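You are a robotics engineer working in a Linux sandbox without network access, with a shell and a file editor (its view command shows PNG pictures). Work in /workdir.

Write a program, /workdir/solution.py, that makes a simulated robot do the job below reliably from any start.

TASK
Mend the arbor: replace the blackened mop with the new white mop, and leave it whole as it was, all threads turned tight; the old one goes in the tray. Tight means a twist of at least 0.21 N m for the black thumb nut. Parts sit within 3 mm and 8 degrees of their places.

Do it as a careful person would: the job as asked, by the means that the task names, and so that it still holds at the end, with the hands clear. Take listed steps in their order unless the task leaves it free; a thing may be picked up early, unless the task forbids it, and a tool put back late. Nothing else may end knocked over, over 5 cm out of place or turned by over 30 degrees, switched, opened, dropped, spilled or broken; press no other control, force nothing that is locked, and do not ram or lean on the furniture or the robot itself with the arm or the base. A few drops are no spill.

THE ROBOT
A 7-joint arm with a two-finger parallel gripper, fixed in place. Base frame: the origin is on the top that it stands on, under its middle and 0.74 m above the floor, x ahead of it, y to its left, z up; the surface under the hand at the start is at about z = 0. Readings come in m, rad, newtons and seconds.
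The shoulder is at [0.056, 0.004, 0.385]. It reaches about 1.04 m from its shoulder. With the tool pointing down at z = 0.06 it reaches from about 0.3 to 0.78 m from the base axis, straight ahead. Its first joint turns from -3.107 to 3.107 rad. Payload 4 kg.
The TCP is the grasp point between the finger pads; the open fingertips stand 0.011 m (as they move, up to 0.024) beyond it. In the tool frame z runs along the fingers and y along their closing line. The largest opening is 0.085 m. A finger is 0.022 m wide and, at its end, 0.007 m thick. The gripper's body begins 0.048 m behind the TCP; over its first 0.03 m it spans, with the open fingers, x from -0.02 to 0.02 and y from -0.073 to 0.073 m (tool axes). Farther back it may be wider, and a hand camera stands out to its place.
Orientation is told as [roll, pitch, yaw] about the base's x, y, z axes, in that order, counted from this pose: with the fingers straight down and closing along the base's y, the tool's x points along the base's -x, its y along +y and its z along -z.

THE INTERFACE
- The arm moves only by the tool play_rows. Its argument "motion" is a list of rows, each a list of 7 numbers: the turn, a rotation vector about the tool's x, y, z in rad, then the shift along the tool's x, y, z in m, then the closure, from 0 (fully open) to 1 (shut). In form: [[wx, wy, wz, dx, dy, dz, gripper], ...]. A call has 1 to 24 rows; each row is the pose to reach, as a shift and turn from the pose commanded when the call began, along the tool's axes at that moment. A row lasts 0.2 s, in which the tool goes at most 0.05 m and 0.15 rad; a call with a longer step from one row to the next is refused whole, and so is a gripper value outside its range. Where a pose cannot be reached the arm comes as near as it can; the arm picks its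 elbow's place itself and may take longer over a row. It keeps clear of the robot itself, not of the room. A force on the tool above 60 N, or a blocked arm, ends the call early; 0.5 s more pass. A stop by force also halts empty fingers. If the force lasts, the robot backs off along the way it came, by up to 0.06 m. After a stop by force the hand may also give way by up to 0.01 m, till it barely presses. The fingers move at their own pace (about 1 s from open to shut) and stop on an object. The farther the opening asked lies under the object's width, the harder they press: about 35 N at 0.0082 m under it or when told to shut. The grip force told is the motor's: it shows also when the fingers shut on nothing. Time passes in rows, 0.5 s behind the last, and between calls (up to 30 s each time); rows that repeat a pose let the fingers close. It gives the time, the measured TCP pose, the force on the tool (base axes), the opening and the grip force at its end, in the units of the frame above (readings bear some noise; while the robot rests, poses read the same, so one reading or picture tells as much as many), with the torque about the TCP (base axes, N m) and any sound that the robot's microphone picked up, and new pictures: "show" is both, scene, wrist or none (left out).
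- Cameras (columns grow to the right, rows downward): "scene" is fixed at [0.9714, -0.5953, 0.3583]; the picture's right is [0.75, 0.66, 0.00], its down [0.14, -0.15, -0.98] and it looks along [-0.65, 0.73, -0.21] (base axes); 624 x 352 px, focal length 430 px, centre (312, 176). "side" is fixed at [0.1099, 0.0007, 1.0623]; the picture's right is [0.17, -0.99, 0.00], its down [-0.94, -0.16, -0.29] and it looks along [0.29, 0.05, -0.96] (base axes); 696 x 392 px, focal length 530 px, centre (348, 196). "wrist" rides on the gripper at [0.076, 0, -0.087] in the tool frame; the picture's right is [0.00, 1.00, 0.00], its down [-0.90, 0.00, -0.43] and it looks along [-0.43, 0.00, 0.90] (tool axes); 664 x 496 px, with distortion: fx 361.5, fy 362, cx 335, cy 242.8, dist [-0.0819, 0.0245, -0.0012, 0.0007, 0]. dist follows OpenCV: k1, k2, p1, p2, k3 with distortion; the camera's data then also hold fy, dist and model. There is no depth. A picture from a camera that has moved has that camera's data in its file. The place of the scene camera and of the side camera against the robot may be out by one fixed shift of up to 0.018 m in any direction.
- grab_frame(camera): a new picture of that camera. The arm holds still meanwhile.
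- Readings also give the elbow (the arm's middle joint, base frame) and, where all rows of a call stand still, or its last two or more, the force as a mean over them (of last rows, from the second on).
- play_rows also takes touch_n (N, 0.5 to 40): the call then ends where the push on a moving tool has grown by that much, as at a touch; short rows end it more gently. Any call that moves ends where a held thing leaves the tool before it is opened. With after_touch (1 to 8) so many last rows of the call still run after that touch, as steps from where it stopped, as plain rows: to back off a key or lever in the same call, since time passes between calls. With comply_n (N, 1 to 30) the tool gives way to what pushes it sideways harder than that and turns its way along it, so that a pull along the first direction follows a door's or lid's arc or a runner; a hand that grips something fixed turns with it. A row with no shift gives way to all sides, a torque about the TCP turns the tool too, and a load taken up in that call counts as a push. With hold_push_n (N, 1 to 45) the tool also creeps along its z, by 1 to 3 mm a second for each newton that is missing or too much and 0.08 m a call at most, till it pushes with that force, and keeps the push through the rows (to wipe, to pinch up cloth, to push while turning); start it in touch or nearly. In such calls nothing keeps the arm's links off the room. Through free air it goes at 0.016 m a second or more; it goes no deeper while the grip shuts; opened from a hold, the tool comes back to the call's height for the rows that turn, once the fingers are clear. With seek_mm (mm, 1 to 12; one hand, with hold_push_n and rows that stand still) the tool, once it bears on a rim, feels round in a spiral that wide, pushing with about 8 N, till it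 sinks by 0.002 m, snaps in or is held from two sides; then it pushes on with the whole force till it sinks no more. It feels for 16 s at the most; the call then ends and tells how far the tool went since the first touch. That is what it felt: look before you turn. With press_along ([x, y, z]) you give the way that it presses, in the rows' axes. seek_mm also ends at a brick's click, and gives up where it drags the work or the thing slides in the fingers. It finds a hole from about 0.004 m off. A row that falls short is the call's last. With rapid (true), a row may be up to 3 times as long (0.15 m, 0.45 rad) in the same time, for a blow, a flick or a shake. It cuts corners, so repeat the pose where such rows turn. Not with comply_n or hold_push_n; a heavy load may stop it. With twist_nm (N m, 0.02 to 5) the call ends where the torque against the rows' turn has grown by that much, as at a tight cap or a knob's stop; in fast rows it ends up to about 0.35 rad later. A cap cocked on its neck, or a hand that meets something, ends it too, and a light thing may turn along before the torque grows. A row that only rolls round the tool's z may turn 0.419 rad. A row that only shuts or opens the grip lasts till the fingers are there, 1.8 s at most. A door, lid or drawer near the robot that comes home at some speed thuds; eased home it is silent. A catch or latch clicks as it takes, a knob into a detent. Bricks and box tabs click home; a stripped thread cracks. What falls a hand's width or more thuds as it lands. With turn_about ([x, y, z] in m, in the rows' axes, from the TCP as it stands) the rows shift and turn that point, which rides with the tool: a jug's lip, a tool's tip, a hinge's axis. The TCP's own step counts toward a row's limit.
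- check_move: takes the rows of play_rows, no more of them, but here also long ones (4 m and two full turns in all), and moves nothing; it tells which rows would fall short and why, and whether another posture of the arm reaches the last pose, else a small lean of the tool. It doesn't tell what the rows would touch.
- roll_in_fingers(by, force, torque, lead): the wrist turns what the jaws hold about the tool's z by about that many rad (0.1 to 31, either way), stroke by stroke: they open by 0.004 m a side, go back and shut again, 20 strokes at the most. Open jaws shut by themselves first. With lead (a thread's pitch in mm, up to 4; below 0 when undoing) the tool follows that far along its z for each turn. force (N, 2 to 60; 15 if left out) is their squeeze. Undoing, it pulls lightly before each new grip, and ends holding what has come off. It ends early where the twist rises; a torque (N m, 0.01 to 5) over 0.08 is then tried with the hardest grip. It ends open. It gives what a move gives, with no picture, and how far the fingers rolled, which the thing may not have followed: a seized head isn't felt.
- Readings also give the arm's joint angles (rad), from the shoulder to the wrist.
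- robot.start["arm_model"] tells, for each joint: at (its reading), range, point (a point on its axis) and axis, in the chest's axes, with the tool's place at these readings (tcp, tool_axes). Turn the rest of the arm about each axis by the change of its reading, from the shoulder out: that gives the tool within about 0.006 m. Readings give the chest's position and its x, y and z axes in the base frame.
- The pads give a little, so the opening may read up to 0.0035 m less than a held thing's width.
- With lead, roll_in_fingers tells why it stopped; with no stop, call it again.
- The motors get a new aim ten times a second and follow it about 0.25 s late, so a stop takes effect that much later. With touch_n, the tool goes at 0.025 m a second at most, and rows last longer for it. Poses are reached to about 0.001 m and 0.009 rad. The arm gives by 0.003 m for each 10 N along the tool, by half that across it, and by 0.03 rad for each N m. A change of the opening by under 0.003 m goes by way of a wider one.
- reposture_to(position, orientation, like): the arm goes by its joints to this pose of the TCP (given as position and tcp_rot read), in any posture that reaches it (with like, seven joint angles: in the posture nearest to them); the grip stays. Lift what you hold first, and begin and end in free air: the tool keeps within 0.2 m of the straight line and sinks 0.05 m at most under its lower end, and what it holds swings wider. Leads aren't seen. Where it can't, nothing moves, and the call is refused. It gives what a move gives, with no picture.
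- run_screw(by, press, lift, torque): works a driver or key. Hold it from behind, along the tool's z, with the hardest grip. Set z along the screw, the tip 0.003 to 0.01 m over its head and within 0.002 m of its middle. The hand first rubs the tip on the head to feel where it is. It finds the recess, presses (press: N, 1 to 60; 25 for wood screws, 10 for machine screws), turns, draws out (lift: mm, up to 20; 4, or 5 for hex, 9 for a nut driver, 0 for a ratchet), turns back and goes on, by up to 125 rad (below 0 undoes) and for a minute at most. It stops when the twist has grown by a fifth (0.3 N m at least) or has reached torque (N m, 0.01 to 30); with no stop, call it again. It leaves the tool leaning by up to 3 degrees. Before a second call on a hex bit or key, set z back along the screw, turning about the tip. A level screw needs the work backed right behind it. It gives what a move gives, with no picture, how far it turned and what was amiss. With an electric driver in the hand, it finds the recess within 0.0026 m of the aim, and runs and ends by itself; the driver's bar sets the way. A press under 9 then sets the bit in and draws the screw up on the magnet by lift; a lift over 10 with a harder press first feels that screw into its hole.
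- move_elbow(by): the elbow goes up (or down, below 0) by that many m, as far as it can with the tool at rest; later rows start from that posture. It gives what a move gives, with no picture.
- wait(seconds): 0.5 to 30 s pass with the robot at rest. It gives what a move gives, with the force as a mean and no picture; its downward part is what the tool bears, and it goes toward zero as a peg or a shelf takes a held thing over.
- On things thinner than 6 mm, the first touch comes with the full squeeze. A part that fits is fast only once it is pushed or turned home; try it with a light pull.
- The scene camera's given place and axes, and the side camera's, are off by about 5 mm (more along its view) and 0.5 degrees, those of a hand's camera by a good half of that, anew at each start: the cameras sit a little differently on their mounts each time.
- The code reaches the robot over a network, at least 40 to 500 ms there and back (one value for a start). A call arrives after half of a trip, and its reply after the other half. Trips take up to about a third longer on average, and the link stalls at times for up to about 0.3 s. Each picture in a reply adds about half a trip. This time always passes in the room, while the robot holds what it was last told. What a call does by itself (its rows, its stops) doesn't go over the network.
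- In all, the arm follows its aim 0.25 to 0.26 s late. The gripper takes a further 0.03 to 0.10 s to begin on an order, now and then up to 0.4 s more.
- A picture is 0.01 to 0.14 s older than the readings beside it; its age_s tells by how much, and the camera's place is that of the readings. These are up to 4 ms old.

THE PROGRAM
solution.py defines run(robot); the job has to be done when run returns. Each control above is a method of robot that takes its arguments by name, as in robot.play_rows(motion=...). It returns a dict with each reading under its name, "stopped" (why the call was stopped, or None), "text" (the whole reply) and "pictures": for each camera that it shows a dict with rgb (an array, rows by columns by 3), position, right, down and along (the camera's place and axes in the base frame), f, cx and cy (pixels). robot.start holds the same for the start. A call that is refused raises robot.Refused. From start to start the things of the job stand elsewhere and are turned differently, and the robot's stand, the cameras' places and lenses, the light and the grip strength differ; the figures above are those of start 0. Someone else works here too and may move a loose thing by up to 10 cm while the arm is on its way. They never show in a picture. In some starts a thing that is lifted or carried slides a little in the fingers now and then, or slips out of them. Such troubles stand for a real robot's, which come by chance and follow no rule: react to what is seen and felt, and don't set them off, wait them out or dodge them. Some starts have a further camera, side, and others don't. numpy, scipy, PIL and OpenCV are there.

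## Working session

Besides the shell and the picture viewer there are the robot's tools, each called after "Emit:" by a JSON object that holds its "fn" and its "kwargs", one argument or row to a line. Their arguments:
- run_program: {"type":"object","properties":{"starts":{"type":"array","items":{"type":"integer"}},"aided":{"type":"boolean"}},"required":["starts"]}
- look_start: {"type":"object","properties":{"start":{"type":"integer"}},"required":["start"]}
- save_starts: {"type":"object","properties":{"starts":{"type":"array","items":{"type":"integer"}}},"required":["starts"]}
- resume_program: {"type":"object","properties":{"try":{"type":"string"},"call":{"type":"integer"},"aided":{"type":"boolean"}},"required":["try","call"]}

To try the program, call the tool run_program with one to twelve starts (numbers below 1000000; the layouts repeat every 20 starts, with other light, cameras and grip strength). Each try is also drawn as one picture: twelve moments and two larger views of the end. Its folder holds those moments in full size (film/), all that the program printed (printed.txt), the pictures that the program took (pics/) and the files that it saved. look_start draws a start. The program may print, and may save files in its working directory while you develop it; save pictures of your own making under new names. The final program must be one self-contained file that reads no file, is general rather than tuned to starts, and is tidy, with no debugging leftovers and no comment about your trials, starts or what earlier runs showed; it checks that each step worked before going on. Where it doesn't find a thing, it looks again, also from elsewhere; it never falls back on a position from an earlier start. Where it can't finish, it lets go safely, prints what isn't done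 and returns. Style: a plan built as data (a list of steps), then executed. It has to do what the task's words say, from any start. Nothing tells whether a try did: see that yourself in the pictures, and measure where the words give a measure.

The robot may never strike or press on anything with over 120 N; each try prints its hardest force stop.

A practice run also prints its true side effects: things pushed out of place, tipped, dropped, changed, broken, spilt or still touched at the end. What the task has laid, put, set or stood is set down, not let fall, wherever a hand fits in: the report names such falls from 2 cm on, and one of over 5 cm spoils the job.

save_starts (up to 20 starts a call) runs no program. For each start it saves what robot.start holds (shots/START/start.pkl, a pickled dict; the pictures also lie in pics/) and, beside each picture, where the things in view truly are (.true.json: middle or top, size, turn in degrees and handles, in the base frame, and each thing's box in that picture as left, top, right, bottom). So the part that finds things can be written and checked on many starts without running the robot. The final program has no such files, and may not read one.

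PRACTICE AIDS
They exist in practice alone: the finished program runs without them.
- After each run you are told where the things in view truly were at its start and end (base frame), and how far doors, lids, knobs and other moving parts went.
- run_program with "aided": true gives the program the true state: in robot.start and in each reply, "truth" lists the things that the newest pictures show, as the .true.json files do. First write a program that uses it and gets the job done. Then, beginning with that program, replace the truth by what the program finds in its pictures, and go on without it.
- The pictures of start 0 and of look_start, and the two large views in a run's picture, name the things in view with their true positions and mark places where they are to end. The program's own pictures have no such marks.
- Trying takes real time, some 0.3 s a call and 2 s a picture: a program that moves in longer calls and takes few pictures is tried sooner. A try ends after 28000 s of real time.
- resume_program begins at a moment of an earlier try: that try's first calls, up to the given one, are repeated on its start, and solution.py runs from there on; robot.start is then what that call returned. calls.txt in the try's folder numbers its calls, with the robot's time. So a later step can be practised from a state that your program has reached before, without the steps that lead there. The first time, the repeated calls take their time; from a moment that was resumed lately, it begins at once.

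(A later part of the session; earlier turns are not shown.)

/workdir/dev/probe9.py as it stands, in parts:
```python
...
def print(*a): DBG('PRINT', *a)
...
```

Emit:
{"fn": "run_program", "kwargs": {
  "starts": [192,193,194,195,196,197,198,199]
}}

```text
start 192: the program ran to its end; ended at 531 s after 326 calls; force stops 0; side effects: none; picture: runs/037_start192/film.png
truly, at the start (base frame, m): arbor block middle [0.372, 0.268, 0.083], turned 22.0 degrees; yellow sisal mop middle [0.372, 0.268, 0.062], turned 22.0 degrees; white mop middle [0.313, 0.402, 0.008], turned 37.0 degrees; red felt mop middle [0.372, 0.268, 0.128], turned 22.0 degrees; steel flange middle [0.372, 0.268, 0.14], turned 22.0 degrees; black thumb nut middle [0.372, 0.268, 0.152], turned 22.0 degrees; blackened mop middle [0.372, 0.268, 0.095], turned 22.0 degrees; scrap top [0.563, 0.585, 0.004], turned 34.0 degrees; arbor leaflet middle [-0.063, 0.376, 0.133], turned 40.0 degrees
truly, at the end (base frame, m): arbor block middle [0.371, 0.268, 0.083], turned 22.0 degrees; yellow sisal mop middle [0.371, 0.268, 0.062], turned 21.0 degrees; white mop middle [0.372, 0.267, 0.095], turned 20.0 degrees; red felt mop middle [0.372, 0.267, 0.128], turned 19.0 degrees; steel flange middle [0.371, 0.268, 0.14], turned 19.0 degrees; black thumb nut middle [0.371, 0.268, 0.152], turned 50.0 degrees; blackened mop middle [0.564, 0.591, 0.012], turned 169.0 degrees; scrap top [0.563, 0.585, 0.004], turned 34.0 degrees
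Done: the white mop is on, the nut is tight and the blackened mop is in the tray.

start 193: the program ran to its end; ended at 606 s after 322 calls; force stops 0; side effects: none; picture: runs/037_start193/film.png
truly, at the start (base frame, m): arbor block middle [0.535, 0.352, 0.083], turned -178.0 degrees; steel flange middle [0.535, 0.352, 0.05], turned -178.0 degrees; yellow sisal mop middle [0.535, 0.352, 0.062], turned -178.0 degrees; brass spacer middle [0.535, 0.352, 0.078], turned -178.0 degrees; white mop middle [0.5, 0.116, 0.008], turned -71.0 degrees; brass spacer middle [0.535, 0.352, 0.112], turned -178.0 degrees; red felt mop middle [0.535, 0.352, 0.128], turned -178.0 degrees; steel flange middle [0.535, 0.352, 0.14], turned -178.0 degrees; black thumb nut middle [0.535, 0.352, 0.152], turned -178.0 degrees; blackened mop middle [0.535, 0.352, 0.095], turned -178.0 degrees; scrap top [0.405, 0.236, 0.004], turned 119.0 degrees
truly, at the end (base frame, m): arbor block middle [0.535, 0.352, 0.083], turned -178.0 degrees; steel flange middle [0.535, 0.352, 0.05], turned -178.0 degrees; yellow sisal mop middle [0.535, 0.352, 0.062], turned -178.0 degrees; brass spacer middle [0.535, 0.352, 0.078], turned -178.0 degrees; white mop middle [0.535, 0.353, 0.095], turned -16.0 degrees; brass spacer middle [0.535, 0.352, 0.112], turned 177.0 degrees; red felt mop middle [0.535, 0.352, 0.128], turned -180.0 degrees; steel flange middle [0.535, 0.352, 0.14], turned 177.0 degrees; black thumb nut middle [0.535, 0.352, 0.152], turned -153.0 degrees; blackened mop middle [0.409, 0.23, 0.012], turned 179.0 degrees; scrap top [0.405, 0.236, 0.004], turned 119.0 degrees; tray middle [0.405, 0.236, 0.013], turned 119.0 degrees
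Done: the white mop is on, the nut is tight and the blackened mop is in the tray.

start 194: the program ran to its end; ended at 632 s after 416 calls; force stops 0; side effects: none; picture: runs/037_start194/film.png
truly, at the start (base frame, m): arbor block middle [0.521, 0.097, 0.083], turned 28.0 degrees; yellow sisal mop middle [0.521, 0.097, 0.062], turned 28.0 degrees; brass spacer middle [0.521, 0.097, 0.078], turned 28.0 degrees; white mop middle [0.636, -0.13, 0.008], turned -20.0 degrees; brass spacer middle [0.521, 0.097, 0.112], turned 28.0 degrees; red felt mop middle [0.521, 0.097, 0.128], turned 28.0 degrees; steel flange middle [0.521, 0.097, 0.14], turned 28.0 degrees; black thumb nut middle [0.521, 0.097, 0.152], turned 28.0 degrees; blackened mop middle [0.521, 0.097, 0.095], turned 28.0 degrees; scrap top [0.718, 0.054, 0.004], turned 155.0 degrees
truly, at the end (base frame, m): arbor block middle [0.52, 0.097, 0.083], turned 28.0 degrees; yellow sisal mop middle [0.52, 0.097, 0.062], turned 27.0 degrees; brass spacer middle [0.52, 0.097, 0.078], turned 27.0 degrees; white mop middle [0.52, 0.097, 0.095], turned -1.0 degrees; brass spacer middle [0.52, 0.096, 0.112], turned 25.0 degrees; red felt mop middle [0.52, 0.097, 0.128], turned -39.0 degrees; steel flange middle [0.52, 0.097, 0.14], turned 24.0 degrees; black thumb nut middle [0.52, 0.097, 0.152], turned 106.0 degrees; blackened mop middle [0.722, 0.059, 0.012], turned 23.0 degrees; scrap top [0.718, 0.054, 0.004], turned 155.0 degrees
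put the red mop back: the fingers didn't close on the red mop
put the nut back: the arm stopped in row 5: the held thing left the tool; the commanded pose is now the measured one
Done: the white mop is on, the nut is tight and the blackened mop is in the tray.

start 195: the program ran to its end; ended at 602 s after 343 calls; force stops 0; side effects: none; picture: runs/037_start195/film.png
truly, at the start (base frame, m): arbor block middle [0.619, 0.292, 0.083], turned -20.0 degrees; yellow sisal mop middle [0.619, 0.292, 0.062], turned -20.0 degrees; brass spacer middle [0.619, 0.292, 0.078], turned -20.0 degrees; white mop middle [0.683, 0.062, 0.008], turned 136.0 degrees; brass spacer middle [0.619, 0.292, 0.112], turned -20.0 degrees; red felt mop middle [0.619, 0.292, 0.128], turned -20.0 degrees; steel flange middle [0.619, 0.292, 0.14], turned -20.0 degrees; black thumb nut middle [0.619, 0.292, 0.152], turned -20.0 degrees; blackened mop middle [0.619, 0.292, 0.095], turned -20.0 degrees; scrap top [0.83, 0.196, 0.004], turned -18.0 degrees
truly, at the end (base frame, m): arbor block middle [0.619, 0.291, 0.083], turned -20.0 degrees; yellow sisal mop middle [0.619, 0.291, 0.062], turned -21.0 degrees; brass spacer middle [0.619, 0.291, 0.078], turned -21.0 degrees; white mop middle [0.619, 0.291, 0.095], turned 155.0 degrees; brass spacer middle [0.619, 0.291, 0.112], turned -20.0 degrees; red felt mop middle [0.619, 0.291, 0.128], turned -23.0 degrees; steel flange middle [0.619, 0.291, 0.14], turned -24.0 degrees; black thumb nut middle [0.619, 0.291, 0.152], turned 6.0 degrees; blackened mop middle [0.832, 0.199, 0.012], turned -49.0 degrees; scrap top [0.83, 0.196, 0.004], turned -18.0 degrees
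Done: the white mop is on, the nut is tight and the blackened mop is in the tray.

start 196: the program ran to its end; ended at 558 s after 320 calls; force stops 0; side effects: none; picture: runs/037_start196/film.png
truly, at the start (base frame, m): arbor block middle [0.452, 0.056, 0.083], turned 41.0 degrees; steel flange middle [0.452, 0.056, 0.05], turned 41.0 degrees; yellow sisal mop middle [0.452, 0.056, 0.062], turned 41.0 degrees; brass spacer middle [0.452, 0.056, 0.078], turned 41.0 degrees; white mop middle [0.419, 0.194, 0.008], turned -3.0 degrees; brass spacer middle [0.452, 0.056, 0.112], turned 41.0 degrees; red felt mop middle [0.452, 0.056, 0.128], turned 41.0 degrees; steel flange middle [0.452, 0.056, 0.14], turned 41.0 degrees; black thumb nut middle [0.452, 0.056, 0.152], turned 41.0 degrees; blackened mop middle [0.452, 0.056, 0.095], turned 41.0 degrees; scrap top [0.727, 0.084, 0.004], turned -11.0 degrees; arbor leaflet middle [0.266, 0.375, 0.133], turned 11.0 degrees
truly, at the end (base frame, m): arbor block middle [0.451, 0.056, 0.083], turned 41.0 degrees; steel flange middle [0.451, 0.056, 0.05], turned 40.0 degrees; yellow sisal mop middle [0.451, 0.056, 0.062], turned 40.0 degrees; brass spacer middle [0.451, 0.056, 0.078], turned 40.0 degrees; white mop middle [0.452, 0.056, 0.095], turned -3.0 degrees; brass spacer middle [0.451, 0.056, 0.112], turned 40.0 degrees; red felt mop middle [0.452, 0.056, 0.128], turned 38.0 degrees; steel flange middle [0.451, 0.056, 0.14], turned 39.0 degrees; black thumb nut middle [0.451, 0.056, 0.152], turned 69.0 degrees; blackened mop middle [0.731, 0.088, 0.012], turned 41.0 degrees; scrap top [0.727, 0.084, 0.004], turned -11.0 degrees
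Done: the white mop is on, the nut is tight and the blackened mop is in the tray.

start 197: the program ran to its end; ended at 538 s after 363 calls; force stops 0; side effects: none; picture: runs/037_start197/film.png
truly, at the start (base frame, m): arbor block middle [0.498, 0.321, 0.083], turned 21.0 degrees; yellow sisal mop middle [0.498, 0.321, 0.062], turned 21.0 degrees; brass spacer middle [0.498, 0.321, 0.078], turned 21.0 degrees; white mop middle [0.491, 0.126, 0.008], turned 134.0 degrees; brass spacer middle [0.498, 0.321, 0.112], turned 21.0 degrees; red felt mop middle [0.498, 0.321, 0.128], turned 21.0 degrees; steel flange middle [0.498, 0.321, 0.14], turned 21.0 degrees; black thumb nut middle [0.498, 0.321, 0.152], turned 21.0 degrees; blackened mop middle [0.498, 0.321, 0.095], turned 21.0 degrees; scrap top [0.537, -0.017, 0.004], turned 32.0 degrees; arbor leaflet middle [0.151, 0.328, 0.133], turned 1.0 degrees
truly, at the end (base frame, m): arbor block middle [0.498, 0.321, 0.083], turned 21.0 degrees; yellow sisal mop middle [0.498, 0.321, 0.062], turned 21.0 degrees; brass spacer middle [0.498, 0.321, 0.078], turned 21.0 degrees; white mop middle [0.498, 0.321, 0.095], turned 151.0 degrees; brass spacer middle [0.498, 0.322, 0.112], turned 22.0 degrees; red felt mop middle [0.498, 0.321, 0.128], turned 17.0 degrees; steel flange middle [0.499, 0.322, 0.14], turned 20.0 degrees; black thumb nut middle [0.498, 0.321, 0.152], turned 46.0 degrees; blackened mop middle [0.542, -0.022, 0.012], turned -151.0 degrees; scrap top [0.537, -0.017, 0.004], turned 32.0 degrees
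Done: the white mop is on, the nut is tight and the blackened mop is in the tray.

start 198: the program ran to its end; ended at 510 s after 323 calls; force stops 0; side effects: none; picture: runs/037_start198/film.png
truly, at the start (base frame, m): arbor block middle [0.35, 0.284, 0.083], turned 53.0 degrees; yellow sisal mop middle [0.35, 0.284, 0.062], turned 53.0 degrees; brass spacer middle [0.35, 0.284, 0.078], turned 53.0 degrees; white mop middle [0.209, 0.362, 0.008], turned -127.0 degrees; brass spacer middle [0.35, 0.284, 0.112], turned 53.0 degrees; red felt mop middle [0.35, 0.284, 0.128], turned 53.0 degrees; steel flange middle [0.35, 0.284, 0.14], turned 53.0 degrees; black thumb nut middle [0.35, 0.284, 0.152], turned 53.0 degrees; blackened mop middle [0.35, 0.284, 0.095], turned 53.0 degrees; scrap top [0.345, 0.499, 0.004], turned -121.0 degrees; arbor leaflet middle [-0.01, 0.492, 0.133], turned 40.0 degrees
truly, at the end (base frame, m): arbor block middle [0.349, 0.284, 0.083], turned 53.0 degrees; yellow sisal mop middle [0.349, 0.284, 0.062], turned 53.0 degrees; brass spacer middle [0.349, 0.284, 0.078], turned 53.0 degrees; white mop middle [0.349, 0.284, 0.095], turned -152.0 degrees; brass spacer middle [0.349, 0.284, 0.112], turned 51.0 degrees; red felt mop middle [0.349, 0.285, 0.128], turned 51.0 degrees; steel flange middle [0.349, 0.284, 0.14], turned 50.0 degrees; black thumb nut middle [0.349, 0.284, 0.152], turned 78.0 degrees; blackened mop middle [0.344, 0.506, 0.012], turned -153.0 degrees; scrap top [0.345, 0.499, 0.004], turned -121.0 degrees
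Done: the white mop is on, the nut is tight and the blackened mop is in the tray.

start 199: the program ran to its end; ended at 576 s after 341 calls; force stops 0; side effects: none; picture: runs/037_start199/film.png
truly, at the start (base frame, m): arbor block middle [0.674, -0.091, 0.083], turned 159.0 degrees; yellow sisal mop middle [0.674, -0.091, 0.062], turned 159.0 degrees; brass spacer middle [0.674, -0.091, 0.078], turned 159.0 degrees; white mop middle [0.371, 0.099, 0.008], turned -134.0 degrees; brass spacer middle [0.674, -0.091, 0.112], turned 159.0 degrees; red felt mop middle [0.674, -0.091, 0.128], turned 159.0 degrees; steel flange middle [0.674, -0.091, 0.14], turned 159.0 degrees; black thumb nut middle [0.674, -0.091, 0.152], turned 159.0 degrees; blackened mop middle [0.674, -0.091, 0.095], turned 159.0 degrees; scrap top [0.348, -0.095, 0.004], turned 169.0 degrees; tray middle [0.348, -0.095, 0.013], turned 169.0 degrees; arbor leaflet middle [0.807, -0.295, 0.133], turned -175.0 degrees
truly, at the end (base frame, m): arbor block middle [0.674, -0.091, 0.083], turned 159.0 degrees; yellow sisal mop middle [0.674, -0.091, 0.062], turned 159.0 degrees; brass spacer middle [0.674, -0.091, 0.078], turned 158.0 degrees; white mop middle [0.674, -0.091, 0.095], turned -158.0 degrees; brass spacer middle [0.674, -0.091, 0.112], turned 157.0 degrees; red felt mop middle [0.673, -0.091, 0.128], turned 155.0 degrees; steel flange middle [0.674, -0.092, 0.14], turned 156.0 degrees; black thumb nut middle [0.674, -0.091, 0.152], turned -171.0 degrees; blackened mop middle [0.342, -0.101, 0.012], turned 151.0 degrees; scrap top [0.348, -0.095, 0.004], turned 169.0 degrees
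Done: the white mop is on, the nut is tight and the blackened mop is in the tray.
```

View /workdir/runs/037_start194/film.png

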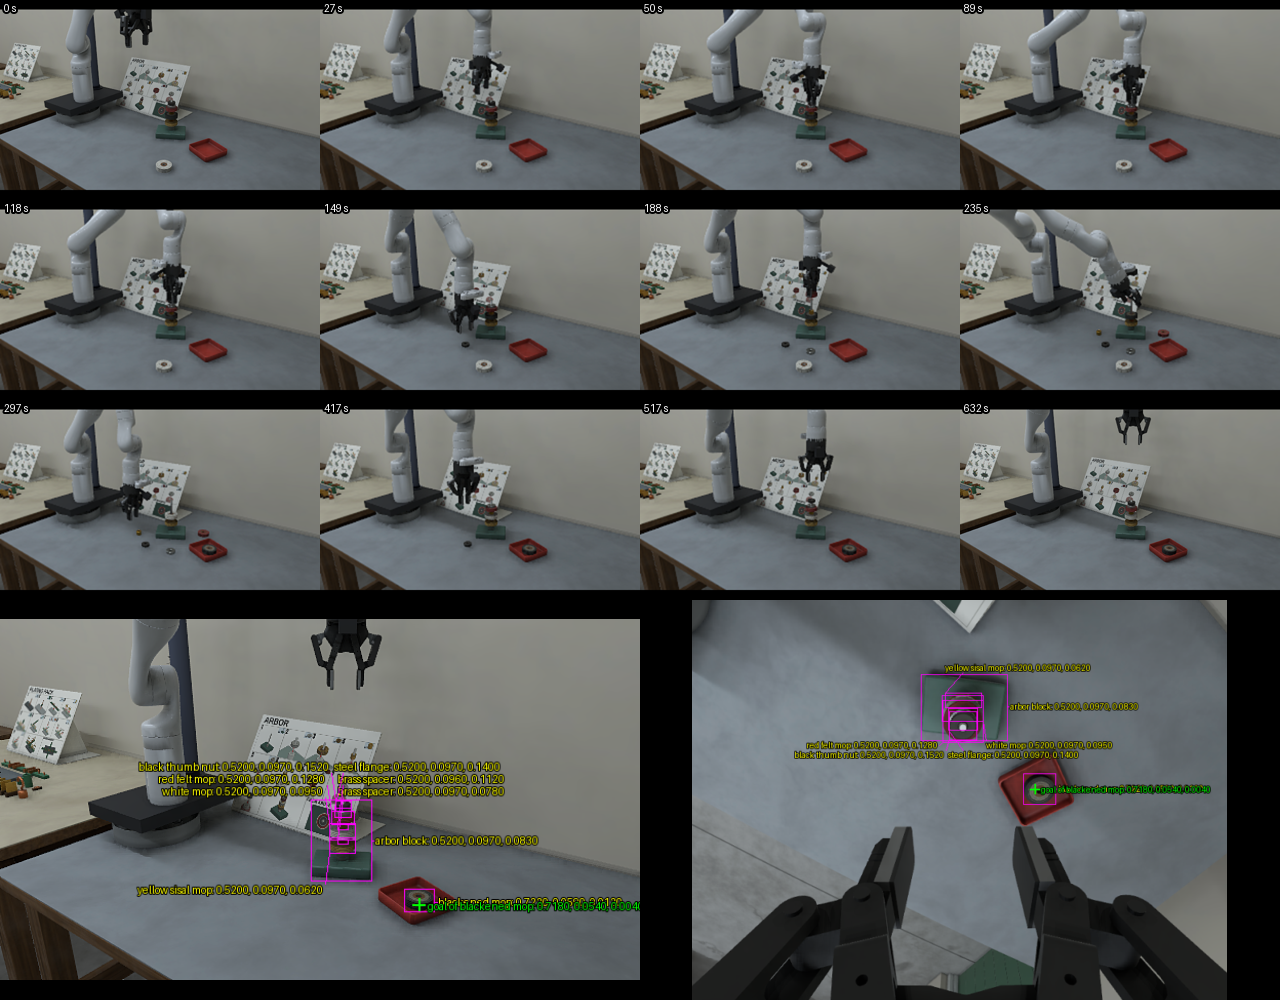

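```bash
cd /workdir; cmp solution.py runs/037_start194/solution.py && echo same; grep -c "open(\|pickle\|truth" solution.py; grep -n "open(\|pickle\|truth" solution.py | head; python - <<'E'
import glob,cv2,numpy as np,json
def last(s):
    return sorted(glob.glob(f'runs/037_start{s}/film/*'))
print(last(192))
fs=sorted(glob.glob('runs/037_start194/pics/*_wrist.png'))
print(len(fs))
ims=[]
for j in range(len(fs)-24,len(fs)-4):
    im=cv2.resize(cv2.imread(fs[j]),(266,198)); cv2.putText(im,f'194 #{j}',(4,16),0,0.5,(0,255,255),1); ims.append(im)
top=np.vstack([np.hstack(ims[i:i+5]) for i in range(0,20,5)])
f=[x for x in last(192) if x.endswith('.png')]
a,b=(cv2.resize(cv2.imread(x),(665,375)) for x in (f[0],f[-1]))
cv2.imwrite('dev/m037.png',np.vstack([top,np.hstack([a,b])]))
E
```

```text
same
4
1198:    def swing_open(self, yaw):
1224:            self.swing_open(low)
1258:                    self.swing_open(low + 1.2)
1262:            self.swing_open(high)
['runs/037_start192/film/00_0s.png', 'runs/037_start192/film/01_28s.png', 'runs/037_start192/film/02_55s.png', 'runs/037_start192/film/03_84s.png', 'runs/037_start192/film/04_113s.png', 'runs/037_start192/film/05_148s.png', 'runs/037_start192/film/06_174s.png', 'runs/037_start192/film/07_217s.png', 'runs/037_start192/film/08_281s.png', 'runs/037_start192/film/09_349s.png', 'runs/037_start192/film/10_433s.png', 'runs/037_start192/film/11_531s.png']
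66
```

View /workdir/dev/m037.png

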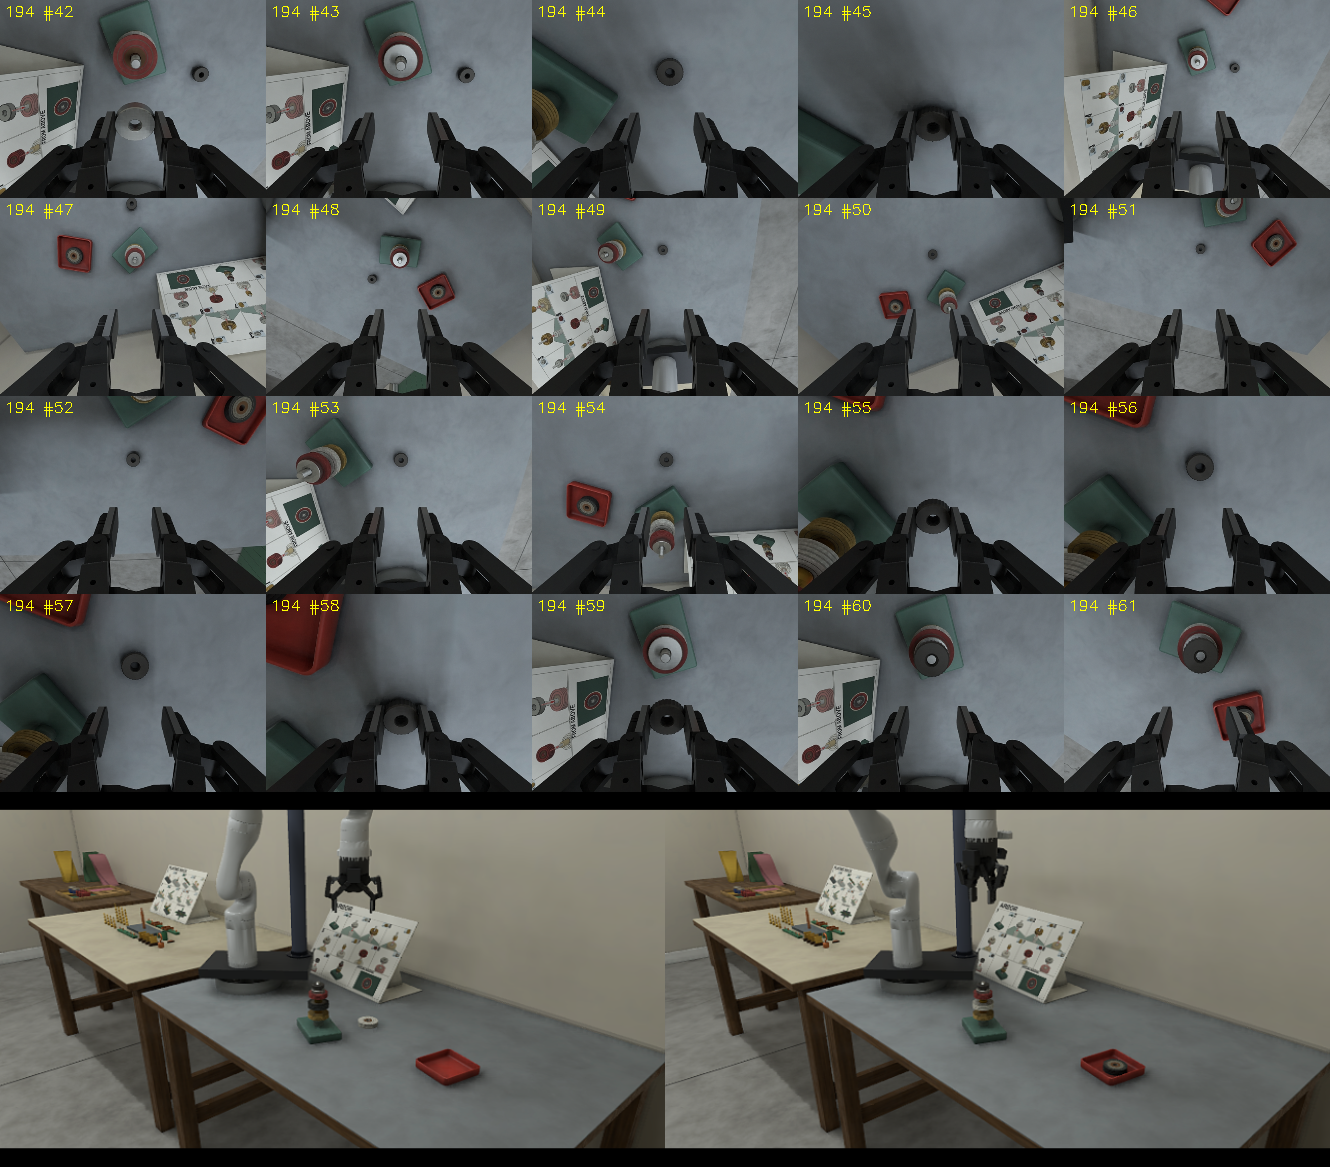

